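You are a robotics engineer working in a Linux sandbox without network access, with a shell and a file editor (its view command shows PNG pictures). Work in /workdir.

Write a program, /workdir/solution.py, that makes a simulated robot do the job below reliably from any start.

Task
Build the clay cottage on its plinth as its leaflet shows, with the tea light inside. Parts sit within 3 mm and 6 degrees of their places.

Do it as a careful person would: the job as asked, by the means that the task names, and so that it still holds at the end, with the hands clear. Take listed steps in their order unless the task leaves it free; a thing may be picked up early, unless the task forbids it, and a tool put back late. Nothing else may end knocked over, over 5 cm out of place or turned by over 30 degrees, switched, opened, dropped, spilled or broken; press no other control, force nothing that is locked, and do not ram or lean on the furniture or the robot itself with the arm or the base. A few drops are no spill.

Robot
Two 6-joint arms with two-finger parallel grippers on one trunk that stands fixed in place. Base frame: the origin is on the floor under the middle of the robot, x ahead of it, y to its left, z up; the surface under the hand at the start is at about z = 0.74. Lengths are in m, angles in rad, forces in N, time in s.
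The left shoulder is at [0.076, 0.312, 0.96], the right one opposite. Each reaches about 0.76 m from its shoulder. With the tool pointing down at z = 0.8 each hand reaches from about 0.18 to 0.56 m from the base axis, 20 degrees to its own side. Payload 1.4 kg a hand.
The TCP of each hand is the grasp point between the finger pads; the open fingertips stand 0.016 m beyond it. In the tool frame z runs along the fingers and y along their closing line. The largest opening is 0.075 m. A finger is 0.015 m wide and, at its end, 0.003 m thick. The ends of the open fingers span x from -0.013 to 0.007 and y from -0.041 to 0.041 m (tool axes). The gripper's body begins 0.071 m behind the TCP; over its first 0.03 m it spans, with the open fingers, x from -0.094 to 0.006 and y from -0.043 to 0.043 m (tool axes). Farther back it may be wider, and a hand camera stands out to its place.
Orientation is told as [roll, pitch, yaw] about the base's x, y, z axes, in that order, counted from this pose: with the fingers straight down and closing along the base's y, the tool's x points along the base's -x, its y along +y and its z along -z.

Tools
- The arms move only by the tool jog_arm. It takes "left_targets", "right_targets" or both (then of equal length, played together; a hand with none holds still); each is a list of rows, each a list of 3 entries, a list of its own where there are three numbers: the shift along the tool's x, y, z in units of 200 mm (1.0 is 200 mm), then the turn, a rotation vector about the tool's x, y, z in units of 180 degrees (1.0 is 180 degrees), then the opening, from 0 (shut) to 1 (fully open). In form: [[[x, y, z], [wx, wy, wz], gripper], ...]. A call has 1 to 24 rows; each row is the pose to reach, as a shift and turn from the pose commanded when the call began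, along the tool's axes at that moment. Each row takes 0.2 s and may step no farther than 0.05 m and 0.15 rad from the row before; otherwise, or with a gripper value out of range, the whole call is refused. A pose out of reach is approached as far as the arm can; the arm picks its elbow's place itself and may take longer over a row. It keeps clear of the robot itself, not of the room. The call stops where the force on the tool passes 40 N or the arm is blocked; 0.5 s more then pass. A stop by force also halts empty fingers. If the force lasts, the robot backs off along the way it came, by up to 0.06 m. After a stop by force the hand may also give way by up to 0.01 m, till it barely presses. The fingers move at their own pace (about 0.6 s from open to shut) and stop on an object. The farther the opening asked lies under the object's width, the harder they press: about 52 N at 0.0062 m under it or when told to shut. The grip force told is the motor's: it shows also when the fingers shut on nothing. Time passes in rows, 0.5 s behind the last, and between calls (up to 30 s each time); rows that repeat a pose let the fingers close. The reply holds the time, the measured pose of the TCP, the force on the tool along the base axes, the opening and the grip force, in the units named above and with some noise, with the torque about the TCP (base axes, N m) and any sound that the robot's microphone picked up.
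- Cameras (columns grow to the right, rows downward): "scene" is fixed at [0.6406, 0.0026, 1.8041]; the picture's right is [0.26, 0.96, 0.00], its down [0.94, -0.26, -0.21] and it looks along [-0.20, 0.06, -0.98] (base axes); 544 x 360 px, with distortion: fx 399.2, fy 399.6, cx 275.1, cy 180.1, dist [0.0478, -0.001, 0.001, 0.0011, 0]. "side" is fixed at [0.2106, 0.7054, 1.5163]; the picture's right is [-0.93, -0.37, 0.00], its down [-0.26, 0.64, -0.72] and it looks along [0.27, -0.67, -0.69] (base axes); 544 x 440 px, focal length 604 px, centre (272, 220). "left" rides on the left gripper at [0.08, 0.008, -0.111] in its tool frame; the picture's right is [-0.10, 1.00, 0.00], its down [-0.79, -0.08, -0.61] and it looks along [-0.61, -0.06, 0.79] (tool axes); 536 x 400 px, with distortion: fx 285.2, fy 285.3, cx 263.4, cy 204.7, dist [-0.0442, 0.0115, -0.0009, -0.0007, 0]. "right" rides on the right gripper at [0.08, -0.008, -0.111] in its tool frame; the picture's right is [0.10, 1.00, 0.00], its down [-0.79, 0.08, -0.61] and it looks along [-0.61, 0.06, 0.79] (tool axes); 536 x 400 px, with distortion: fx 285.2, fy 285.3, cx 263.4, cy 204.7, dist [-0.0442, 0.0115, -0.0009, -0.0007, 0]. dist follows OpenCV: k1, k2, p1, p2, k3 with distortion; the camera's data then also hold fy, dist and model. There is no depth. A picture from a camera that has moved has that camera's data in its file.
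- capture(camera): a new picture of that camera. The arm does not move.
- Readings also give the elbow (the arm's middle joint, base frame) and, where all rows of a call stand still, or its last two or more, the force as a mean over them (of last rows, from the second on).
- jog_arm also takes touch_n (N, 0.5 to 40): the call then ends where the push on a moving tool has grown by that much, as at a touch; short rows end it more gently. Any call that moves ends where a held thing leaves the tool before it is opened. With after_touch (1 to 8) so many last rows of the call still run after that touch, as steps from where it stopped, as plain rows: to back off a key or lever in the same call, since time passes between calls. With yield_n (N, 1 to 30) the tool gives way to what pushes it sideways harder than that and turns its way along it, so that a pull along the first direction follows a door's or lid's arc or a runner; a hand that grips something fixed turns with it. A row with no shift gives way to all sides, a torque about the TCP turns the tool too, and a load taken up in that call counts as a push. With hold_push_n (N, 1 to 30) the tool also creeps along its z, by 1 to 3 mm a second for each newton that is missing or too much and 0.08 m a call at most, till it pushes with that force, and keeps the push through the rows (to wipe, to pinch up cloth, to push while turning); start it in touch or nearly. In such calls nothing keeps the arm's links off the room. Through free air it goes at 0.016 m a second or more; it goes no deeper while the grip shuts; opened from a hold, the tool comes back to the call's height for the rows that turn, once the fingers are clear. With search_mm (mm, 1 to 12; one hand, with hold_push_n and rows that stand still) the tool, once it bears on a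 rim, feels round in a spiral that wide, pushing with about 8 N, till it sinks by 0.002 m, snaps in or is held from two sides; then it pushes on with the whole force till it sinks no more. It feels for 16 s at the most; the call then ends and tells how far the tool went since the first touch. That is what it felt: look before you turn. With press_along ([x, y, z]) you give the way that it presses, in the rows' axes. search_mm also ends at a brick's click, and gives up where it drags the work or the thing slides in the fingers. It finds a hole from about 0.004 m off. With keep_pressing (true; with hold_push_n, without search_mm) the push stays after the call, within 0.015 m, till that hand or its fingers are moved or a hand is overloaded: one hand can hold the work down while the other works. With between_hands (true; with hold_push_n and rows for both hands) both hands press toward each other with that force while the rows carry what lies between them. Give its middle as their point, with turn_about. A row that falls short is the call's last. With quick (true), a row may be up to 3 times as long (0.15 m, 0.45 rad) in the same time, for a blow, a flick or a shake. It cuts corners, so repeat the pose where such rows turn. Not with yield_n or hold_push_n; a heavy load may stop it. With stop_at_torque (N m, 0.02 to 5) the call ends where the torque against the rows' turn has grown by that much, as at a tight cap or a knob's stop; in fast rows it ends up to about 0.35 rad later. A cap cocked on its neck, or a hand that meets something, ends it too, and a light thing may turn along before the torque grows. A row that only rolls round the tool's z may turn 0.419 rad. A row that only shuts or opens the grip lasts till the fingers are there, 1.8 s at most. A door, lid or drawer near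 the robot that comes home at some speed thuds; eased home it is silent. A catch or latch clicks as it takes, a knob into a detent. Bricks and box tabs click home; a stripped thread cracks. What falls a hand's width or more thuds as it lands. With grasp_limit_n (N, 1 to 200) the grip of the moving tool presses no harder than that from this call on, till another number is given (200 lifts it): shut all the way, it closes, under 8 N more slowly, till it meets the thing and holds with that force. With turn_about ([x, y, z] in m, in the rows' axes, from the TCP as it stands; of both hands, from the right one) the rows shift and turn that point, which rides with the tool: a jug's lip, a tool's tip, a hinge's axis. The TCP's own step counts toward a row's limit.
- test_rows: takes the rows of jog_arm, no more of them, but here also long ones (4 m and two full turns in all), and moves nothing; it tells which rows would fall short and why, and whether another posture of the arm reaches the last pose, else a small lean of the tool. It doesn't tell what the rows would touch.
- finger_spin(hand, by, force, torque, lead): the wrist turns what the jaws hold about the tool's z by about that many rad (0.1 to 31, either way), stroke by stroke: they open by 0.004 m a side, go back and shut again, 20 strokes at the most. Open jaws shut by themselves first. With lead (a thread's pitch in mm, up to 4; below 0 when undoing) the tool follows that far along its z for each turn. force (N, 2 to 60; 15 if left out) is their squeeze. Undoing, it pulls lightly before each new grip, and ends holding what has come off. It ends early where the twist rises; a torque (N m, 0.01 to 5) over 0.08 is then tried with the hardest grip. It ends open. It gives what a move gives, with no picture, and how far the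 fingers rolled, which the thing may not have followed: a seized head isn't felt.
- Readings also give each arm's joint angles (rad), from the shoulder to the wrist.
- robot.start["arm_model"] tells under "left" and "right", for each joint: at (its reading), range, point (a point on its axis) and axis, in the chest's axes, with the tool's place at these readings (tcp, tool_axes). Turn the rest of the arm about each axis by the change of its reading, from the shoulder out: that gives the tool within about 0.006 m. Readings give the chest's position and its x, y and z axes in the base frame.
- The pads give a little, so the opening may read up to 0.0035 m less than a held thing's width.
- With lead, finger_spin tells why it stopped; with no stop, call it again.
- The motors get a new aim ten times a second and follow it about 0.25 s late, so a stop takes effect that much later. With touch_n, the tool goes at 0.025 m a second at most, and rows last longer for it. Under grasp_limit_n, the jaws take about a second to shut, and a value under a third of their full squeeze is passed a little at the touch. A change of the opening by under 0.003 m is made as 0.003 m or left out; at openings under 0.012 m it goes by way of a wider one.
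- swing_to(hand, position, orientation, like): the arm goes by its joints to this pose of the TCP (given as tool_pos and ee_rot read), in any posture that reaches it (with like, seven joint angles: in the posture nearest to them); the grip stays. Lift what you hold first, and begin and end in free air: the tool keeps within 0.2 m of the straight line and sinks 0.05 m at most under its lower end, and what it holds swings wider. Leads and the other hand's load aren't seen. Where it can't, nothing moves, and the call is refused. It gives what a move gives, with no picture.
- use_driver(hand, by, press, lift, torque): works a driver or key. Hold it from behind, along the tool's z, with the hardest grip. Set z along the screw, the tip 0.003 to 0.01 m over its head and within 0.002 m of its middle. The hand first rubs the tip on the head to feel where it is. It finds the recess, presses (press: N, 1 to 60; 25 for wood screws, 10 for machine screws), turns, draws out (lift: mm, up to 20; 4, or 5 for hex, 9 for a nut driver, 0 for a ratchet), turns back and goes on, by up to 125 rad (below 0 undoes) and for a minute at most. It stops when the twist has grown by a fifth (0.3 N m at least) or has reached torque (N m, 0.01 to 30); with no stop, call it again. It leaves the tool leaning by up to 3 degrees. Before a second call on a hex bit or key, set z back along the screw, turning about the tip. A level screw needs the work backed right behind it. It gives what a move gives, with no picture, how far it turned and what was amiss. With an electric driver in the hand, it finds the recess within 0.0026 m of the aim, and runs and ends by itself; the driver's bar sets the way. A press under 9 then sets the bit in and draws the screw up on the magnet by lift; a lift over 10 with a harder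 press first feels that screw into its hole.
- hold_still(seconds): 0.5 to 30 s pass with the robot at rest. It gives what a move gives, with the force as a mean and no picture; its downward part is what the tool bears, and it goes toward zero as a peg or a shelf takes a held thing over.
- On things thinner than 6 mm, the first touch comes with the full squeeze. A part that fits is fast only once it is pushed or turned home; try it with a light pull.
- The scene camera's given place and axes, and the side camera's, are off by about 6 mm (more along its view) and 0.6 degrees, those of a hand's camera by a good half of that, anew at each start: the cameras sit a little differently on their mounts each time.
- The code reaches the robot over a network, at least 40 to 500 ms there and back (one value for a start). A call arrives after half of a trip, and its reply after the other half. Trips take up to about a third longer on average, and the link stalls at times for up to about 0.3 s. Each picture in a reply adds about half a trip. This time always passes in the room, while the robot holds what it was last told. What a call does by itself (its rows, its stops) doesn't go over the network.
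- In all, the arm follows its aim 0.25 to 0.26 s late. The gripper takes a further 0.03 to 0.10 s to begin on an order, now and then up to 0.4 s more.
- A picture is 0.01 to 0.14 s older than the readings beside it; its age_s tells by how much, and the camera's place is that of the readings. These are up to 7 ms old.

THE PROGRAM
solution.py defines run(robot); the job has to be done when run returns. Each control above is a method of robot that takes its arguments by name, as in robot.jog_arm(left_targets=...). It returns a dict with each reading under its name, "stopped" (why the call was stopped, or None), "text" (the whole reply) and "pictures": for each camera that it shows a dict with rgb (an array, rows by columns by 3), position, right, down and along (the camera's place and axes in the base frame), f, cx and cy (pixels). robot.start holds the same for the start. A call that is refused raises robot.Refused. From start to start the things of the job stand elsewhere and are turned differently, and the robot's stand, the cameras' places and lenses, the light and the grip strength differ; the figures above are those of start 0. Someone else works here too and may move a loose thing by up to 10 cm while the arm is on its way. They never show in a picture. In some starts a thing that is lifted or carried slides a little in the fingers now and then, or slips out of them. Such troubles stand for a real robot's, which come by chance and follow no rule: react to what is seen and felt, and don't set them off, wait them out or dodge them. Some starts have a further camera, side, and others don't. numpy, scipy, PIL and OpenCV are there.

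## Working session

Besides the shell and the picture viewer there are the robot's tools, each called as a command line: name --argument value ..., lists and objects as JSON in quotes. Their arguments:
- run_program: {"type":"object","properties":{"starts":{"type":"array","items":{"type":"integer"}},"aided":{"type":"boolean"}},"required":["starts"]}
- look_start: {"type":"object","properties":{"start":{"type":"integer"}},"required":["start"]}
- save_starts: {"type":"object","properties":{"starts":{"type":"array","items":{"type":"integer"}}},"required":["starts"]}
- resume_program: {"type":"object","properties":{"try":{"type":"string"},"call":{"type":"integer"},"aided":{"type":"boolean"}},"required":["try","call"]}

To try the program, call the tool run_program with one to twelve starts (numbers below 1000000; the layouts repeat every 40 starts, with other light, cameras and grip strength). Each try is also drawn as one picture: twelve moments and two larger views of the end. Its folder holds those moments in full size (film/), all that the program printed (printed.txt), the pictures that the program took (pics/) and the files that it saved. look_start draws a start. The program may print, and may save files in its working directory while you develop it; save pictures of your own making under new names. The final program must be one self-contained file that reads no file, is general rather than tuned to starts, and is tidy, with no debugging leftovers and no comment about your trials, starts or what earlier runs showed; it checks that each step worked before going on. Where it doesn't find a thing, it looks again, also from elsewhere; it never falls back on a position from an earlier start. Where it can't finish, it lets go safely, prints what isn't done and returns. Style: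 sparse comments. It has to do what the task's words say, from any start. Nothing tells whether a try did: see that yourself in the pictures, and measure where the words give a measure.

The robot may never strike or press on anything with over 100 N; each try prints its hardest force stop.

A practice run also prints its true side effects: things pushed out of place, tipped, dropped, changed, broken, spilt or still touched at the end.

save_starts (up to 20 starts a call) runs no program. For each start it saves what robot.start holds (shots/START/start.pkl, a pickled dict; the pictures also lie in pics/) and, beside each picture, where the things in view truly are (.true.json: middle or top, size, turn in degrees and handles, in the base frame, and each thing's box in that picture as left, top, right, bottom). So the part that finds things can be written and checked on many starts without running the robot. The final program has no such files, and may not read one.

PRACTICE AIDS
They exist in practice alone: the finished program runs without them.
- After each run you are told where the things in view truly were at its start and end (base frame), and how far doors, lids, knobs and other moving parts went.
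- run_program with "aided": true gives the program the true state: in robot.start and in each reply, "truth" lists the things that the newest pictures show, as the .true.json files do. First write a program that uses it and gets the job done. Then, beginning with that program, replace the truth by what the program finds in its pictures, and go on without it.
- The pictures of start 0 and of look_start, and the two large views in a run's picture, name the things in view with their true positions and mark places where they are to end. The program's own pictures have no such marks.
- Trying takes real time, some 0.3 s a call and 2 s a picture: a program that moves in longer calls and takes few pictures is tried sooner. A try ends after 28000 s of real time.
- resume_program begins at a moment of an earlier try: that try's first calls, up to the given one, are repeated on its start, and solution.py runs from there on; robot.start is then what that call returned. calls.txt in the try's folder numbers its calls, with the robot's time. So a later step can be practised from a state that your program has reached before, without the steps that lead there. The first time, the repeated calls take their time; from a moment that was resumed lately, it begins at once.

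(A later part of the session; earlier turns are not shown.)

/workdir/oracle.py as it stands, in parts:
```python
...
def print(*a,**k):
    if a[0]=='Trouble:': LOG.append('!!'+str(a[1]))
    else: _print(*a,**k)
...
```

```bash
cd /workdir && cat src/i_job.py
```

```text
# ---------------------------------------------------------------- the job

HOVER, PECKS, TRIES = 0.003, 10, 9
GROUND = Block(None, np.eye(4))


def landmarks(model, T, below=np.inf):
    points = model.points[model.points[:, 2] < below]
    return app(T, points[::1 + len(points) // 16])


class Job:
    def __init__(self, robot):
        self.world = World(robot)
        self.hands, self.plinth = self.world.hands, self.world.plinth
        self.parts = [self.world[name] for name in PARTS]
        self.slides = 0
        self.dragged = collections.defaultdict(lambda: np.zeros(6))

    def holder(self, part):
        return next((hand for hand in self.hands if hand.held is part), None)

    def riders(self, thing):
        return [part for part in self.parts if part.parent is thing]

    # ------------------------------------------------------------ finding

    def free_hands(self):
        return [hand for hand in self.hands if not hand.held]

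    def look_at(self, points, focus, distance=0.24, steepness=50 * DEG, hands=None, **options):
        for _ in range(3):
            hand, T = viewpoint(self.world, hands or self.free_hands(), points, distance, steepness, **options)
            if hand and (norm(log(inv(hand.T) @ T)) < 1e-6 or hand.travel(T, FULL_OPENING)):
                return self.world.look(hand, focus)
            distance *= 1.15
        raise Trouble('no camera can be brought to see the place')

    def inspect(self, thing):
        """Whether a close look shows the thing where it is thought to be."""
        across = np.zeros(3)
        for _ in range(3):
            view = self.look_at(landmarks(thing.model, thing.T), [thing, thing.parent], 0.2 + thing.model.radius / 2, ignore=[thing], across=across)
            if thing.kind == 'roof' and thing.parent is None:
                view.found[thing] = view.follow(thing, [(NUDGED,), (NUDGED, spot(0, 0, 0, 180))], 1, 0)
            if view.found[thing].good or view.found[thing].absent:
                return view.found[thing].good
            across = view.camera.T[:3, 2] * (2, 2, 0)
        return False

    def views_of_table(self):
        for hand in self.free_hands():
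            hand.park()
        yield self.world.look()
        for x, y in itertools.product((0.38, 0.56), (0, 0.22, -0.22)):
            yield self.look_at(np.array([[x, y, TABLE + 0.03]]), [], 0.34, 65 * DEG)

    def locate(self, thing):
        """Makes sure where a thing is, searching the table if it isn't where it was."""
        if thing.known and self.inspect(thing):
            return
        if thing.parent:
            self.locate(thing.parent)
            if self.inspect(thing):
                return
        thing.lose()
        for view in self.views_of_table():
            if self.world.spot(view, thing) and self.inspect(thing):
                return
            thing.local = None
        raise Trouble(f'the {thing.kind} is nowhere to be seen')

    def get_bearings(self):
        """Finds everything, and lets each arm learn its errors by seeing the plinth from several postures."""
        world = self.world
        for hand in self.hands:
            hand.park()
        world.survey()
        if not self.plinth.known:
            self.locate(self.plinth)
        for hand in self.hands:
            across = np.zeros(3)
            for distance, steepness in (0.32, 65), (0.26, 50), (0.24, 60):
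                points = landmarks(self.plinth.model, self.plinth.T)
                view = self.look_at(points, [self.plinth], distance, steepness * DEG, [hand], ignore=[self.plinth], across=across)
                view.follow(hand.body, [(0 * STILL,)])
                across = view.camera.T[:3, 2] * (2, 2, 0)
            hand.park()
        for thing in world.things.values():
            if thing.parent is None and thing is not self.plinth:
                self.locate(thing)

    # ------------------------------------------------------------ planning

    def places(self, part):
        """The part's free places, each as the thing it rests on and the pose there."""
        if part.kind == 'chimney':
            return [(self.world['ridge'], inv(PLACES['ridge'][0]) @ PLACES['chimney'][0])]
        twins = [other for other in self.parts if other.kind == part.kind and other is not part and other.known]
        return [(self.plinth, place) for place in PLACES[part.kind]
                if all(norm((self.plinth.T @ place - twin.T)[:3, 3]) > 0.012 for twin in twins)]

    def misplacement(self, part):
        """The distance and the angle from the nearest of the part's places."""
        errors = []
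        for place, S in itertools.product(PLACES[part.kind], symmetry(part.kind)):
            E = inv(place @ S) @ part.local
            angle = np.arccos(min(E[2, 2], 1)) if part.kind in ROUND else norm(log(E)[3:])
            middle = part.model.middle * (0, 0, 1)
            errors.append((norm(app(E, middle) - middle), angle))
        return min(errors, key=lambda error: error[0] + 0.03 * error[1])

    def seated(self, part):
        return part.parent is self.plinth and np.all(np.less(self.misplacement(part), (2.6 * MM, 4.5 * DEG)))

    def holds(self, part):
        """A part in the hand has only the grasp that it is in."""
        hand = self.holder(part)
        return (inv(part.local)[None], np.array([hand.width]), np.zeros(1)) if hand else grasps(part.kind)

    def stand(self, part, T=None, gap=TAKE_GAP, stroke=STROKE):
        bodies = [body for body in self.world.bodies() if body is not part]
        return Stand(part.kind, part.T if T is None else T, bodies, gap, stroke, self.holds(part))

    def takes(self, part):
        if self.holder(part):
            return np.array([[[0 if hand.held is part else np.inf]] for hand in self.hands])
        return self.stand(part).costs()

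    def direct_plan(self, part, noise=0.0):
        takes, stroke = self.takes(part), max(STROKE, gates(part.kind)[0] + 0.012)
        plans = [best_plan(self.world, takes, self.stand(part, base.T @ place, LEAVE_GAP, stroke), base, noise) for base, place in self.places(part)]
        return min(plans, key=lambda plan: plan.cost)

    def clear_for(self, thing, T, margin, ignore=(), extra=()):
        """Whether a thing would stand on the table at that pose without touching anything."""
        group = [thing, *self.riders(thing)]
        crowd, sides = self.world.crowd([*group, *ignore], extra), ConvexHull(self.world.top).equations
        crowd.floor = 0
        overhang = (app(T, thing.model.verts)[:, :2] @ sides[:, :2].T + sides[:, 2]).max()
        return overhang < 0.01 and crowd.room([Block(body.model, T @ inv(thing.T) @ body.T) for body in group]) > margin - thing.model.fuzz

    def relay_plan(self, part, reserved=()):
        """A move to a free spot on the table, best one from which the part can be taken to its place."""
        bodies = [body for body in self.world.bodies() if body is not part]
        leaves = np.min([Stand(part.kind, base.T @ place, bodies, LEAVE_GAP).costs().min(2) for base, place in self.places(part)], 0)
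        leaves += grasps(part.kind)[2]
        rest = pose((0, 0, TABLE - part.model.verts[:, 2].min()))
        takes, holds = self.takes(part), self.holds(part)
        arriving, leaving = Stand(part.kind, rest, [], TAKE_GAP, holds=holds), Stand(part.kind, rest, [], TAKE_GAP)
        spots = []
        for x, y, yaw in self.world.rng.uniform((0.24, -0.34, -np.pi), (0.58, 0.34, np.pi), (400, 3)):
            move = pose((x, y, 0), rz(yaw))
            onward = min((leaving.costs(move).min(2) + leaves).min(), 2 * HOPELESS)
            spots.append(((takes.min(2) + arriving.costs(move).min(2) + arriving.base_costs).min() + onward + norm(part.T[:2, 3] - (x, y)), move @ rest))
        best = np.inf, None
        for cost, T in sorted(spots, key=cheapness):
            if cost < best[0] and self.clear_for(part, T, 0.03, extra=reserved):
                plan = best_plan(self.world, takes, self.stand(part, T), GROUND)
                cost = plan.cost + min((Stand(part.kind, T, bodies, TAKE_GAP).costs().min(2) + leaves).min(), 2 * HOPELESS)
                best = min(best, (cost, plan), key=cheapness)
        if best[0] > 2 * HOPELESS and not (best[1] and (reserved or self.holder(part))):
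            raise Trouble(f'no grasp brings the {part.kind} to its place')
        return best[1]

    def effort(self, part):
        """How hard the part is to bring to its place, as a function of how its board or the plinth is moved."""
        source = self.stand(part)
        bodies = [self.plinth] + [Block(MODELS[kind], self.plinth.T @ place) for kind, place in finished_before(part.name)]
        target = Stand(part.kind, self.plinth.T @ PLACES[part.kind][part.name.endswith('2')], bodies, LEAVE_GAP, max(STROKE, gates(part.kind)[0] + 0.012))
        takes, leaves = source.costs().min(2), target.costs().min(2)
        if part.parent is None:
            takes = takes.clip(max=2.5)
        elif np.isinf(takes.min()):
            takes = 1 + source.costs(pose(0.2 * (shoulder(np.sign(part.T[1, 3])) - part.T[:3, 3]) * (1, 1, 0))).min(2)

        def cost(thing, move):
            total = takes + target.costs(move).min(2) if thing is self.plinth else source.costs(move).min(2) + leaves
            return min((total + source.base_costs).min(), 2 * HOPELESS)
        return cost

    def efforts(self, thing):
        """The costs of all parts that are still to come from a board or to the plinth, as a function of its pose."""
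        parts = [part for part in self.parts if part.known and not self.seated(part) and not self.holder(part)]
        efforts = [self.effort(part) for part in parts if thing in (self.plinth, part.parent)]
        return lambda T: np.array([0] + [effort(thing, T @ inv(thing.T)) for effort in efforts])

    def bring_near(self, thing):
        """Slides the plinth or a board to where the arms manage its parts better, loose parts making way. Returns whether it did."""
        rng, efforts, is_plinth = self.world.rng, self.efforts(thing), thing is self.plinth
        now = efforts(thing.T)
        if now.max() < AWKWARD:
            return False
        loose = [part for part in self.riders(None) if part.known and self.takes(part).min() < AWKWARD]
        inward = np.r_[(0.36, 0 if is_plinth else 0.3 * np.sign(thing.T[1, 3])) - thing.T[:2, 3], 0, 0, 0, 0]
        options = [(now.sum() + now.max() - 1.5, np.zeros(6), [], [])]
        for k in range(400):
            scatter = rng.normal(0, spread(45, 30 * is_plinth) * LEVEL)
            by = scatter + inward * rng.uniform(0, 1) if k < 280 else 0.3 * scatter + min(options, key=cheapness)[1]
            way = [Block(thing.model, moved(thing.T, by * share)) for share in (1, 0.75, 0.5, 0.25)]
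            if all(self.clear_for(thing, block.T, margin, loose) for block, margin in zip(way, (0.014, 0.01, 0.007, 0.003))):
                costs, blocking = efforts(way[0].T), [part for part in loose if Crowd(way, 0).room([part]) < 0.02]
                trouble = (12 if is_plinth else 25) * norm(by[:3]) + 1.5 * abs(by[5]) + 3 * len(blocking)
                options.append((costs.sum() + costs.max() + trouble, by, way, blocking))
        for cost, by, way, blocking in sorted(options, key=cheapness)[:20]:
            if cost < options[0][0] and self.handle_for(thing, by):
                for part in blocking:
                    self.carry(part, self.relay_plan(part, way))
                return self.slide(thing, by)
        return False

    def put_back(self, board):
        """Slides a board back once its parts are in reach from there, at the latest before the last one leaves."""
        dragged = self.dragged[board]
        if norm(dragged[:3]) > 0.038 or abs(dragged[5]) > 20 * DEG:
            by = -dragged * max(1 - 0.015 / norm(dragged[:3]), 0.5)
            if len(self.riders(board)) == 1 or self.efforts(board)(moved(board.T, by)).max() < AWKWARD:
                return self.clear_for(board, moved(board.T, by), 0.003) and self.slide(board, by)

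    # ------------------------------------------------------------ handling

    def see(self, hand, thing):
        if not self.world.look(hand, [thing, thing.parent]).found[thing].good:
            raise Trouble(f'the {thing.kind} is not where it was')

    def approach(self, hand, thing, take, opening):
        """Comes down on a thing by eye, to a pose in its frame."""
        hand.reach(hand.over(thing.T @ take, STROKE), opening)
        self.see(hand, thing)
        for height in STROKE, 0.022:
            hand.go(raised(thing.T @ take, height))
            self.see(hand, thing)

    def grasp(self, part, plan, gap=TAKE_GAP):
        hand = plan.hand
        self.approach(hand, part, plan.take, plan.width + gap)
        for _ in range(3):
            hand.go(part.T @ plan.take, step=0.008)
            self.world.look(hand, [part])
            if norm(log(inv(part.T @ plan.take) @ hand.T)[:3]) < 0.002:
                break
        hand.set_grip(0)
        if not -0.005 < hand.opening - plan.width < 0.003:
            self.release(hand, plan.width, part)
            raise Trouble(f'the fingers missed the {part.kind}')

    def release(self, hand, width, part):
        """Takes the strain off, opens as wide as there is room for, and leaves upwards."""
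        crowd = Crowd([body for body in self.world.bodies() if body is not part and body.model.mats[0] not in (LAWN, WOOD)], 0)
        gaps = [gap for gap in (0.012, 0.016, 0.022) if part is not self.plinth
                and crowd.room([block for h in (0, 0.02) for block in hand_shape(raised(hand.T, h), width + gap)]) > 0.003]
        hand.go(hand.T, mend=0)
        hand.set_grip(width + max(gaps, default=LEAVE_GAP))
        hand.withdraw()

    def handle_for(self, thing, by):
        """How to hold a thing to slide it so: the plinth by its grooves while they are free, else by a part that stands in it."""
        move, options = moved(thing.T, by) @ inv(thing.T), []
        bare = thing is self.plinth and len(self.riders(thing)) < 2
        for handle in [thing] if bare else [part for part in self.riders(thing) if thing is not self.plinth or part.kind in PLATES]:
            stand = self.stand(handle, gap=0.006 if bare else TAKE_GAP)
            total = stand.costs() + stand.costs(move) + stand.base_costs[:, None] + (0 if bare else 15 * norm(handle.local[:2, 3]) + (handle.kind in ROUND))
            h, g, k = np.unravel_index(total.argmin(), total.shape)
            options.append((Plan(total[h, g, k], self.hands[h], stand.widths[g], stand.turns[k] @ stand.G[g], None, None), handle, stand.gap))
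        return min((option for option in options if np.isfinite(option[0].cost)), key=lambda option: option[0].cost, default=None)

    def slide(self, thing, by):
        """Drags the plinth or a board over the table. Returns whether a grasp allowed it."""
        if not (hold := self.handle_for(thing, by)):
            return False
        plan, handle, gap = hold
        hand = plan.hand
        self.grasp(handle, plan, gap)
        before, in_hand = thing.T, inv(hand.T) @ thing.T
        aim = goal = raised(moved(before, by) @ inv(in_hand), -0.001)
        try:
            for _ in range(4):
                hand.go(aim, step=0.008, mend=0)
                short = difference(goal, hand.T) * LEVEL
                if norm(short[:3]) < 0.004:
                    break
                aim = moved(aim, short)
        finally:
            now = hand.T @ in_hand
            thing.put(None, pose((*now[:2, 3], before[2, 3]), rz(heading(now))), spread((3, 3, 0.5), (0.1, 0.1, 3)))
            self.dragged[thing] += difference(thing.T, before) * LEVEL
            self.release(hand, plan.width, handle)
        felt = thing.T
        self.locate(thing)
        self.dragged[thing] += difference(thing.T, felt) * LEVEL
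        return True

    def fetch(self, part):
        """Draws a part that lies too far out nearer, with the shut fingertips pressed on its top. Returns whether it could."""
        corners = app(part.T, part.model.verts[part.model.solids[0]])
        points = corners.mean(0) + 0.7 * (corners - corners.mean(0))
        points[:, 2] = corners[:, 2].max()
        others, itself, options = self.world.crowd([part]), Crowd([part]), []
        for hand, point, swerve, pitch, length in itertools.product(self.hands, points, (0, -0.5, 0.5), (52, 42), (0.09, 0.05)):
            azimuth = np.arctan2(*(point - shoulder(hand.s))[1::-1])
            shift = rz(azimuth + swerve) @ (-length, 0, 0)
            way = [tool_pose(point + share * shift, azimuth, (pitch - 15 * share) * DEG) @ spot(-6, 0, -14.3) for share in (0, 0.5, 1)]
            cost = strain(hand.s, way[0], STROKE) + abs(swerve) - 20 * length + 20 * norm(np.cross(point - corners.mean(0), shift / length))
            if np.isfinite(cost) and itself.room(hand_shape(raised(way[0], 0.003), 0)) > 0.002 and self.clear_for(part, shifted(part.T, shift), 0.012):
                if others.room([block for T in way for block in hand_shape(T, 0)]) > 0.005:
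                    options.append((cost, hand, [inv(part.T) @ T for T in way], shift))
        if not options:
            return False
        _, hand, way, shift = min(options, key=cheapness)
        self.approach(hand, part, way[0], 0)
        hand.go(raised(part.T @ way[0], 0.006))
        hand.go(*[raised(part.T @ T, -0.005) for T in way], step=0.005)
        part.put(None, shifted(part.T, shift), spread((8, 8, 0.5), (0.1, 0.1, 10)))
        hand.withdraw()
        self.locate(part)
        return True

    def station(self, part, plan):
        """Sets the other hand to watch the part's foot where it is to go, clear of the arm that carries it."""
        hand, leave = plan.hand, plan.base.T @ plan.leave
        busy = [block for T in (leave, part.T) for height in (0, STROKE)
                for block in arm_shape(hand.s, solve_joints(hand.s, raised(T @ plan.take, height))[0], plan.width + TAKE_GAP)]
        across = (leave @ plan.take @ hand.camera.local)[:3, 2] * (1.5, 1.5, 0)
        try:
            view = self.look_at(landmarks(part.model, raised(leave, 0.008), 0.025), [self.plinth, plan.base], 0.24, 30 * DEG,
                                [self.world.other(hand)], ignore=[part], busy=busy, across=across)
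        except Trouble:
            return
        if view.found[plan.base].absent:
            raise Trouble(f'the {plan.base.kind} is not where it was')

    def pick(self, part, plan):
        hand = plan.hand
        self.grasp(part, plan)
        offset = log(inv(hand.T) @ part.T @ plan.take) * (1, 0, 1, 0, 1, 0)
        part.put(hand.tool, exp(offset) @ inv(plan.take), spread((1, 0.3, 1), (0.6, 1.5, 0.6)))
        hand.held, hand.width = part, plan.width
        hand.withdraw()
        self.world.look(hand)

    def place(self, part, plan):
        """Lowers the held part to a pose on a base, trying anew wherever it catches, and lets go."""
        world, hand, base = self.world, plan.hand, plan.base
        stops = [0.0] if base is GROUND else gates(part.kind)
        upslope = pose((-0.0025 if part.kind == 'roof' and base is not GROUND else 0, 0, 0))

        def goal(height, aside=upslope):
            return base.T @ plan.leave @ aside @ pose((0, 0, height)) @ inv(part.local)

        def watch(*focus):
            views = [world.look(h, [self.plinth, *focus]) for h in (world.other(hand), hand)]
            if all(view.found[base].absent for view in views):
                raise Trouble(f'the {base.kind} is not where it was')
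            return views

        def height():
            return (inv(base.T @ plan.leave) @ part.T)[2, 3]

        hand.reach(hand.over(goal(stops[0]), 0.02))
        if not any(watch(base)[0].found[thing].good for thing in (base, part)):
            self.station(part, plan)
        hand.go(goal(stops[0] + 0.015))
        watch()
        for stop in stops:
            for peck in range(PECKS):
                aside = upslope @ exp(world.rng.normal(0, spread(0.6, 0.4) * LEVEL) * (peck > 2))
                hand.go(goal(stop + HOVER, aside), step=0.008, mend=0.6 * LEVEL if peck else 0.5)
                watch()
                depth = stop - 0.012 if stop > 0.02 else -0.004
                hand.go(goal(depth, aside), goal(depth, aside @ inv(upslope @ upslope)), step=0.003, mend=0 if peck else 0.5)
                watch()
                if height() < max(stop - 0.005, 0.0025):
                    break
            else:
                hand.go(goal(stops[0] + 0.02), step=0.008, mend=0)
                raise Trouble(f'the {part.kind} does not go into its place')
        part.hand_to(None if base is GROUND else self.plinth, spread(0.7, 1))
        hand.held = None
        self.release(hand, hand.width, part)
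        if not any(view.found[part].good for view in watch(part)):
            self.locate(part)

    def carry(self, part, plan):
        self.station(part, plan)
        if not self.holder(part):
            self.pick(part, plan)
        self.place(part, plan)

    # ------------------------------------------------------------ the whole

    def advance(self, part, noise):
        """Takes the next step that brings a part to its place."""
        if len(self.riders(self.plinth)) < 2 and not self.holder(part) and self.slides < 3 and self.bring_near(self.plinth):
            self.slides += 1
            return
        board = next((self.world[name] for name in STORE if part.parent is self.world[name]), None)
        if board and self.put_back(board):
            return
        plan = self.direct_plan(part, noise)
        if board and plan.cost > AWKWARD + noise and self.bring_near(board):
            return
        if plan.cost > HOPELESS + noise:
            if np.isinf(self.takes(part).min()) and self.fetch(part):
                return
            if not self.holder(part) and part.parent and self.bring_near(self.plinth):
                return
            plan = self.relay_plan(part)
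        self.carry(part, plan)

    def next_part(self):
        """A part in the hand, or else the nearest of the first step that isn't finished."""
        for parts in [[hand.held for hand in self.hands if hand.held]] + [[self.world[name] for name in step] for step in STEPS]:
            parts = [part for part in parts if not self.seated(part)]
            if parts:
                return min(parts, key=lambda part: part.T[0, 3] if part.known else 0)

    def recover(self, part):
        for hand in self.hands:
            if self.world.crowd([hand.held]).room(hand_shape(hand.T, hand.opening)) < 0.02:
                hand.withdraw()
        self.locate(self.plinth)
        if not self.holder(part):
            self.locate(part)

    def build(self):
        self.get_bearings()
        tries, troubles = collections.Counter(), collections.Counter()
        troubled = False
        while (part := self.next_part()) and tries[part] < TRIES:
            tries[part] += 1
            try:
                if troubled or not part.known:
                    self.recover(part)
                troubled = False
                if not self.seated(part):
                    self.advance(part, 0.4 * troubles[part])
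            except Trouble as trouble:
                print('Trouble:', trouble)
                troubles[part] += 1
                troubled = True
        for hand in self.hands:
            hand.park()


def run(robot):
    job = Job(robot)
    job.build()
```

```bash
cd /workdir && cat dev_live.py; cat summ.py; cat replay.py; cat oracle.py
```

```text
import pickle,time,traceback
np.set_printoptions(precision=1,suppress=True,linewidth=250)
_F=[None];_S=[];_N=[3];_T=[0];_TR=[None];_J=[None]
def say(*a):
    if _F[0] is None: _F[0]=open('log.txt','w')
    print('%4.0f'%_T[0],*a,file=_F[0],flush=True)
def mmdeg(T): return '[%s]'%' '.join('%.1f'%v for v in log(T)*[1e3,1e3,1e3,57.3,57.3,57.3])
SHORT={'slotted board':'SB','peg board':'PB','plinth':'PL','tea light':'tea','doorway gable':'gD','window gable':'gW','wall 1':'w1','wall 2':'w2','roof 1':'r1','roof 2':'r2','round tree':'rnd','chimney':'chi','poplar':'pop','fence':'fen','ridge':'rid'}
def sn(b): return SHORT.get(b.name,b.name)
def near_place(w,p):
    pl=[w.plinth.T@a@S for a in PLACES[p.kind] for S in symmetry(p.kind)]
    E=min((inv(T)@p.T for T in pl),key=lambda E:norm(log(E)*[30,30,10,1,1,1]))
    return E
class _R:
    def __init__(s,r): s.r=r;s.start=r.start;s.Refused=r.Refused
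    def capture(s,**k):
        r=s.r.capture(**k);_N[0]+=1;_TR[0]=r.get('truth');return r
    def __getattr__(s,n):
        def f(**k):
            try: r=getattr(s.r,n)(**k)
            except s.Refused as e: say('REFUSED',str(e)[:200]);raise
            _T[0]=r.get('t',_T[0]);s.last=r
            if r.get('stopped') or any(x in r['text'] for x in('reach','sound','heard','thud','click','crack')): say('TEXT',r.get('stopped'),[l for l in r['text'].splitlines() if not l.startswith(('left_','right_','chest','t:'))])
            return r
        return f
def _state(w):
    nm=lambda o:None if o is None else o.name if isinstance(o,Frame) else 'tool%d'%o.s
    return dict(P=np.float32(w.filter.P),frames={o.name+str(k):(nm(o.parent),o.local) for k,o in enumerate(w.filter.owners) if isinstance(o,Frame)},
      tools=[{k:v for k,v in vars(h.tool).items() if k!='filter'} for h in w.hands],hands=[(h.opening,nm(h.held),getattr(h.camera,'cloth',None)) for h in w.hands],top=w.top)
_look=World.look
def look(w,hand=None,focus=()):
    st=_state(w);t0=time.process_time();before={b:(b.parent,b.local) for b in w.things.values() if b.known};v=_look(w,hand,focus)
    _S.append(dict(n=_N[0],side=hand.side if hand else 'scene',before=st,after={k:x for k,x in _state(w).items() if k!='P'},truth=_TR[0],focus=[getattr(b,'name',None) for b in focus]))
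    j=_J[0];focus=[b for b in v.found if b is j.focus or b is j.focus.parent or b is w.plinth or (not v.found[b].good and v.found[b].edges>=100)]
    out=['%s:%d/%.2f/%.2f'%(sn(b),v.found[b].edges,v.found[b].fit,v.found[b].fill) for b in focus]
    for b,(par,loc) in before.items():
        d=log(inv(loc)@b.local)
        if norm(d[:3])>0.0015 or norm(d[3:])>0.035: out.append('MOVED %s%s'%(sn(b),mmdeg(inv(loc)@b.local)))
    p=j.focus;e=''
    if p.known and p.name in PARTS and w.plinth.known and norm(near_place(w,p)[:3,3])<0.1: e='at'+mmdeg(near_place(w,p))
    elif p.known and j.plan and not j.plan.hand.held and hand is j.plan.hand: e='to'+mmdeg(inv(p.T@j.plan.take)@hand.T)
    f='lag%s'%(difference(hand.read_pose(),hand.order)[:3]*1e3) if j.plan and hand is j.plan.hand else ''
    say('  #%d'%_N[0],hand.side[0].upper() if hand else 'S',e,f,*out)
    return v
World.look=look
def _wrap(name,before=None,after=None):
    g=getattr(Job,name)
    def h(j,*a,**k):
        if before: before(j,*a)
        try: r=g(j,*a,**k)
        except Trouble as t:
            if not hasattr(t,'said'): t.said=1;say('TROUBLE in',name,t)
            raise
        if after: after(j,r,*a)
        return r
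    setattr(Job,name,h)
def _pit(T): return round(np.arcsin(-T[2,0])*57.3)
def _grasp(j,p,plan,*a):
    j.focus,j.plan=p,plan;say('GRASP',p.name,plan.hand.side,'cost %.1f pitch %d'%(plan.cost,_pit(p.T@plan.take)),(p.T[:3,3]*1e3).round(),'take',(plan.take[:3,3]*1e3).round())
def _loc(j,t): j.focus,j.plan=t,None;say('LOCATE',t.name,t.known)
_wrap('grasp',_grasp,lambda j,r,p,plan,*a:say('  gripped %.1f of %.1f'%(plan.hand.opening*1e3,plan.width*1e3)))
_wrap('locate',_loc,lambda j,r,t:say('  found',t.name,(t.T[:3,3]*1e3).round(),round(heading(t.T)*57.3)))
_wrap('place',lambda j,p,plan:(setattr(j,'focus',p),setattr(j,'plan',plan),say('PLACE',p.name,'in hand',mmdeg(plan.take@p.local),'pitch',_pit(plan.base.T@plan.leave@plan.take))),lambda j,r,p,plan:say('DONE',p.name,mmdeg(near_place(j.world,p)),j.seated(p)))
_wrap('slide',lambda j,t,by:say('SLIDE',t.name,(t.T[:2,3]*1e3).round(),round(heading(t.T)*57.3),'by',(by[:2]*1e3).round(),round(by[5]*57.3)))
_wrap('fetch',lambda j,p:(setattr(j,'focus',p),say('FETCH',p.name,(p.T[:3,3]*1e3).round())))
_wrap('station',lambda j,p,plan:(setattr(j,'focus',p),setattr(j,'plan',None)))
_wrap('relay_plan',lambda j,p,*a:say('RELAY',p.name))
_wrap('release',lambda j,*a:say('  release'))
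_wrap('advance');_wrap('recover')
_init=Job.__init__
def init(j,robot): _init(j,robot);_J[0]=j;j.focus,j.plan=j.plinth,None
Job.__init__=init
_run=run
def run(robot):
    t0=time.time()
    try: _run(_R(robot))
    except Exception: say(traceback.format_exc());print(traceback.format_exc()[-300:])
    j=_J[0];say('END real %.0f cpu %.0f'%(time.time()-t0,time.process_time()),[p.name for p in j.parts if not j.seated(p)])
    pickle.dump(_S,open('log.pkl','wb'))
import sys,re,glob
for d in sorted(glob.glob('/workdir/runs/%s*'%sys.argv[1])):
    out=[];first=None;last=0
    for l in open(d+'/log.txt'):
        w=l.split()
        if len(w)<2: continue
        m=re.search(r'#(\d+)',l)
        if m: last=int(m.group(1))
        if w[1]=='PLACE': first=last
        elif w[1]=='DONE': out.append('%s:%d%s'%(w[2][:4],(last-first-6)//4,'' if w[-1]=='True' else '~'))
        elif w[1]=='TROUBLE': out.append('[#%d %s]'%(last,' '.join(w[4:])[4:34]))
        elif w[1] in('SLIDE','FETCH','RELAY','HANDOVER','REFUSED'): out.append(w[1]+'#%d'%last)
        elif w[1]=='TEXT' and w[2]!='None': out.append('STOP#%d'%last)
        elif w[1]=='END': out.append(l.strip())
        elif 'Traceback' in l: out.append('CRASH')
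    print(d.split('/')[-1],' '.join(out))
exec(open('/workdir/dev2.py').read())
for f in ['src/h_plan.py','src/i_job.py']: exec(compile(open('/workdir/'+f).read(),f,'exec'))
class Rep(Still):
    def capture(s,camera): return {'pictures':{camera:s.pic}}
_logs={}
def load(run,n,when='before'):
    """world as it was at picture n of a run; returns job, hand"""
    if run not in _logs: _logs[run]=pickle.load(open(f'/workdir/runs/{run}/log.pkl','rb'))
    e=[x for x in _logs[run] if x['n']==n][0];r=Rep(0);r.pic=loadpic(glob.glob(f'/workdir/runs/{run}/pics/{n-3:03d}_*.png')[0] if False else sorted(glob.glob(f'/workdir/runs/{run}/pics/*.png'))[n-(0 if len(glob.glob(f'/workdir/runs/{run}/pics/000_*.png'))==4 else 1)])
    r.start['pictures']['scene']=loadpic(f'/workdir/runs/{run}/pics/000_scene.png')
    j=Job(r);w=j.world;st=e[when];w.filter.P=np.float64(e['before']['P']);w.top=st['top']
    tools={'tool%d'%h.s:h.tool for h in w.hands}
    for k,o in enumerate(w.filter.owners):
        if isinstance(o,Frame):
            p,l=st['frames'][o.name+str(k)];o.local=l;o.parent=None if p is None else tools.get(p) or w[p]
    for h,t,(op,held,cl) in zip(w.hands,st['tools'],st['hands']):
        vars(h.tool).update(t);h.opening=op;h.body.model=gripper_at(round(op*1e4));h.held=w[held] if held else None
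        if cl is not None: h.camera.cloth=cl
    return j,{h.side:h for h in w.hands}.get(e['side']),e
def wire(v,blocks,im,scale=2,col=(0,255,255),flip=True):
    if flip: im=im[::-1,::-1].copy()
    for b in blocks:
        V=app(inv(v.camera.T)@b.T,b.model.verts);uv=v.lens.bend(v.lens.pixel(V))
        for a,c in {tuple(x) for x in b.model.ends}:
            if min(V[a,2],V[c,2])>0.03: cv2.line(im,tuple(np.int32((uv[a]+.5)*scale)),tuple(np.int32((uv[c]+.5)*scale)),col,1,cv2.LINE_AA)
    return im[::-1,::-1].copy() if flip else im
# planning-only dry run: perfect arms, no pictures after the survey
import os;os.environ['OMP_NUM_THREADS']=os.environ['OPENBLAS_NUM_THREADS']='1'
exec(open('dev2.py').read())
for f in ['src/h_plan.py','src/i_job.py']: exec(compile(open('/workdir/'+f).read(),f,'exec'))
cv2.setNumThreads(1)
import traceback
class Dry(Still):
    def __init__(s,n): super().__init__(n);s.t=0;s.looks=0;s.calls=0
def send(h,orders,grips=None,**o):
    r=h.robot;r.calls+=1;r.t+=0.2*len(orders)+0.9
    q,room=solve_joints(h.s,np.array(orders))
    if room.min()<-0.15: LOG.append('!unreach %.2f'%room.min())
    h.order=orders[-1];h.tool.read(q[-1]);h.grip=(grips or [h.grip])[-1];h.opening=h.grip if h.grip>0 else getattr(h,'expect',0);h.body.model=gripper_at(round(h.opening*1e4));return True
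Hand.send=send
class FV:
    def __init__(s,c): s.camera=c;s.found=collections.defaultdict(lambda:Match(100,1,500,1))
    def follow(s,*a): return Match(100,1,500,1)
def look(w,hand=None,focus=()): w.robot.looks+=1;return FV(hand.camera if hand else w.overhead)
World.look=look
_survey=World.survey
def survey(w):
    q=[h.tool.reading for h in w.hands]
    for h in w.hands: h.tool.read(np.delete(w.robot.start[h.side+'_joint angles'],2))
    _survey(w)
    for h,a in zip(w.hands,q): h.tool.read(a)
    seen=set();it=titems(w.robot.n)
    for k,T in it:
        if k in('plinth','slotted board','peg board','tea light','roof'):
            n=k if k!='roof' else 'roof 2' if 'roof 1' in seen else 'roof 1';seen.add(n);w[n].put(None,T,STILL)
    for b,sl in STORE.items():
        if b not in seen:
            for k,T in it:
                if k in sl: w[b].put(None,T@inv(sl[k]),STILL)
    w.clutter=[c for c in w.clutter if all(norm((app(c.T,c.model.middle)-w[n].T[:3,3])[:2])>0.09 for n in w.things if w[n].known)]
World.survey=survey
def wrap(name,f):
    g=getattr(Job,name)
    def h(j,*a,**k):
        f(j,*a);return g(j,*a,**k)
    setattr(Job,name,h)
def pit(T): return round(np.arcsin(-T[2,0])*57.3)
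def lg(j,part,plan,*a):
    plan.hand.expect=plan.width-0.001
    LOG.append('%s:%s%.1f/%d%s'%(part.name[:3]+part.name[-1],plan.hand.side[0].upper(),plan.cost,pit(part.T@plan.take),'' if plan.leave is None or pit(plan.base.T@plan.leave@plan.take)==pit(part.T@plan.take) else '>%d'%pit(plan.base.T@plan.leave@plan.take)))
wrap('grasp',lg)
wrap('slide',lambda j,t,by:LOG.append('SLIDE %s %s %d'%(t.name[:4],(by[:2]*1e3).round().astype(int).tolist(),by[5]*57.3)))
wrap('fetch',lambda j,p:LOG.append('FETCH'))
wrap('relay_plan',lambda j,p,*a:LOG.append('RELAY'))
_vp=viewpoint
def viewpoint(w,hands,points,*a,**k):
    h,T=_vp(w,hands,points,*a,**k)
    if 'busy' in k:
        d=(T@h.camera.local)[:3,3]-points.mean(0) if h else None
        if not h or norm(d)>0.42: LOG.append('(w%d,%d)'%(norm(d)*100,np.arcsin(d[2]/norm(d))*57.3) if h else '(NOWATCH)')
    return h,T
_print=print
def print(*a,**k):
    if a[0]=='Trouble:': LOG.append('!!'+str(a[1]))
    else: _print(*a,**k)
def release(j,hand,*a,_r=Job.release):
    for p in j.parts:
        if p.parent is j.plinth: p.local=min((pl@S for pl in PLACES[p.kind] for S in symmetry(p.kind)),key=lambda T:norm(log(inv(T)@p.local)*[30,30,30,1,1,1]))
        elif p.parent is None and p.known: p.local[2,3]=TABLE
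    _r(j,hand,*a)
Job.release=release
if __name__=='__main__':
  for n in eval(sys.argv[1]):
    LOG=[];t0=time.time();r=Dry(n);r.n=n;j=Job(r)
    try: j.build();res='OK' if all(map(j.seated,j.parts)) else 'UNSEATED'
    except Trouble as e: res='FAIL '+str(e)
    except Exception: res=traceback.format_exc()
    print(n,res,'cpu %.0f sim %.0f looks %d calls %d'%(time.time()-t0,r.t,r.looks,r.calls),' '.join(LOG),flush=True)
```

```bash
cd /workdir && cat /tmp/or1.txt /tmp/or2.txt | sort -n | python3 -c "
import sys,re
for l in sys.stdin:
    w=l.split()
    if not w or not w[0].isdigit(): print(l[:200].rstrip());continue
    keep=[x for x in re.findall(r'SLIDE \S+ \[.*?\] \S+|RELAY|FETCH|!![^:]*?(?= \w+:| SLIDE| RELAY| FETCH| !!|$)|!unreach \S+|\(NOWATCH\)|\S+:[LR][4-9]\.\S+',l)]
    print(' '.join(w[:6]),'|',' '.join(keep)[:260])
"
```

```text
0 OK cpu 78 sim 756 | SLIDE plin [-40, -74] -9 SLIDE slot [-44, 4] 0 SLIDE slot [30, -3] 0 RELAY RELAY
1 OK cpu 63 sim 695 | SLIDE plin [-62, 26] 25 SLIDE slot [-23, 1] 0 FETCH
2 OK cpu 46 sim 627 | 
3 OK cpu 91 sim 731 | RELAY SLIDE plin [-163, -16] 16 SLIDE slot [-38, 1] 0
4 OK cpu 87 sim 640 | (NOWATCH) (NOWATCH)
5 OK cpu 125 sim 670 | SLIDE plin [-141, 62] -45 SLIDE slot [-26, 1] 0
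6 OK cpu 107 sim 653 | RELAY (NOWATCH) (NOWATCH)
7 OK cpu 103 sim 728 | SLIDE slot [-23, 3] 0 RELAY !unreach -2.13
8 OK cpu 101 sim 692 | SLIDE slot [-38, -18] 0 SLIDE slot [25, 12] 0 (NOWATCH) (NOWATCH)
9 OK cpu 148 sim 739 | SLIDE plin [-129, -3] -21 SLIDE slot [-76, 13] 0 SLIDE slot [61, -10] 0 RELAY
10 OK cpu 153 sim 729 | RELAY SLIDE plin [-159, -10] -26 SLIDE slot [-41, -2] 0 SLIDE slot [26, 2] 0
11 OK cpu 98 sim 657 | SLIDE plin [-63, -24] 59
12 OK cpu 115 sim 740 | SLIDE plin [-84, -11] -45 SLIDE slot [-29, 10] 0 RELAY
13 OK cpu 89 sim 674 | RELAY (NOWATCH) (NOWATCH) (NOWATCH) SLIDE plin [-138, -3] -23
14 OK cpu 94 sim 672 | RELAY RELAY
15 OK cpu 85 sim 661 | SLIDE plin [-149, 8] 22
16 OK cpu 93 sim 627 | RELAY (NOWATCH) (NOWATCH) (NOWATCH)
17 OK cpu 120 sim 680 | SLIDE plin [-115, -11] -24 SLIDE slot [-27, -2] 0
18 OK cpu 114 sim 703 | SLIDE plin [-65, 33] 20 SLIDE slot [-72, 8] 0 SLIDE slot [57, -7] 0
19 OK cpu 89 sim 660 | SLIDE plin [-157, -22] -35
20 OK cpu 78 sim 660 | SLIDE plin [-80, 34] -39
21 OK cpu 115 sim 736 | SLIDE plin [-70, -12] -10 SLIDE slot [-88, 11] 0 SLIDE slot [73, -9] 0
22 OK cpu 100 sim 633 | (NOWATCH) RELAY (NOWATCH)
23 OK cpu 81 sim 669 | RELAY
24 OK cpu 83 sim 636 | 
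25 OK cpu 130 sim 678 | SLIDE plin [-157, 8] 9 SLIDE slot [-61, 16] 0 SLIDE slot [47, -12] 0
26 OK cpu 68 sim 612 | 
27 OK cpu 103 sim 709 | RELAY (NOWATCH) SLIDE plin [-145, -34] 17 RELAY
28 OK cpu 122 sim 807 | RELAY SLIDE plin [-145, 34] -24 SLIDE slot [-91, 13] 0 SLIDE slot [76, -11] 0 FETCH RELAY
29 OK cpu 131 sim 728 | RELAY SLIDE plin [-149, 18] -34 SLIDE slot [-44, -9] 0 SLIDE slot [29, 6] 0
30 OK cpu 77 sim 597 | (NOWATCH)
31 OK cpu 117 sim 696 | RELAY (NOWATCH) (NOWATCH)
32 OK cpu 77 sim 612 | RELAY (NOWATCH)
33 OK cpu 149 sim 720 | RELAY (NOWATCH) (NOWATCH) SLIDE plin [-129, -10] 20 SLIDE slot [-34, 6] 0
34 OK cpu 82 sim 652 | 
35 OK cpu 90 sim 669 | SLIDE plin [-60, -64] -23 SLIDE slot [-80, -4] 0 SLIDE slot [65, 4] 0
36 OK cpu 105 sim 653 | SLIDE plin [-53, 19] 36
37 OK cpu 40 sim 652 | RELAY
38 OK cpu 98 sim 632 | RELAY (NOWATCH)
39 OK cpu 80 sim 725 | SLIDE plin [-25, -5] 0 SLIDE slot [-61, -21] 0 SLIDE slot [46, 16] 0 RELAY
```

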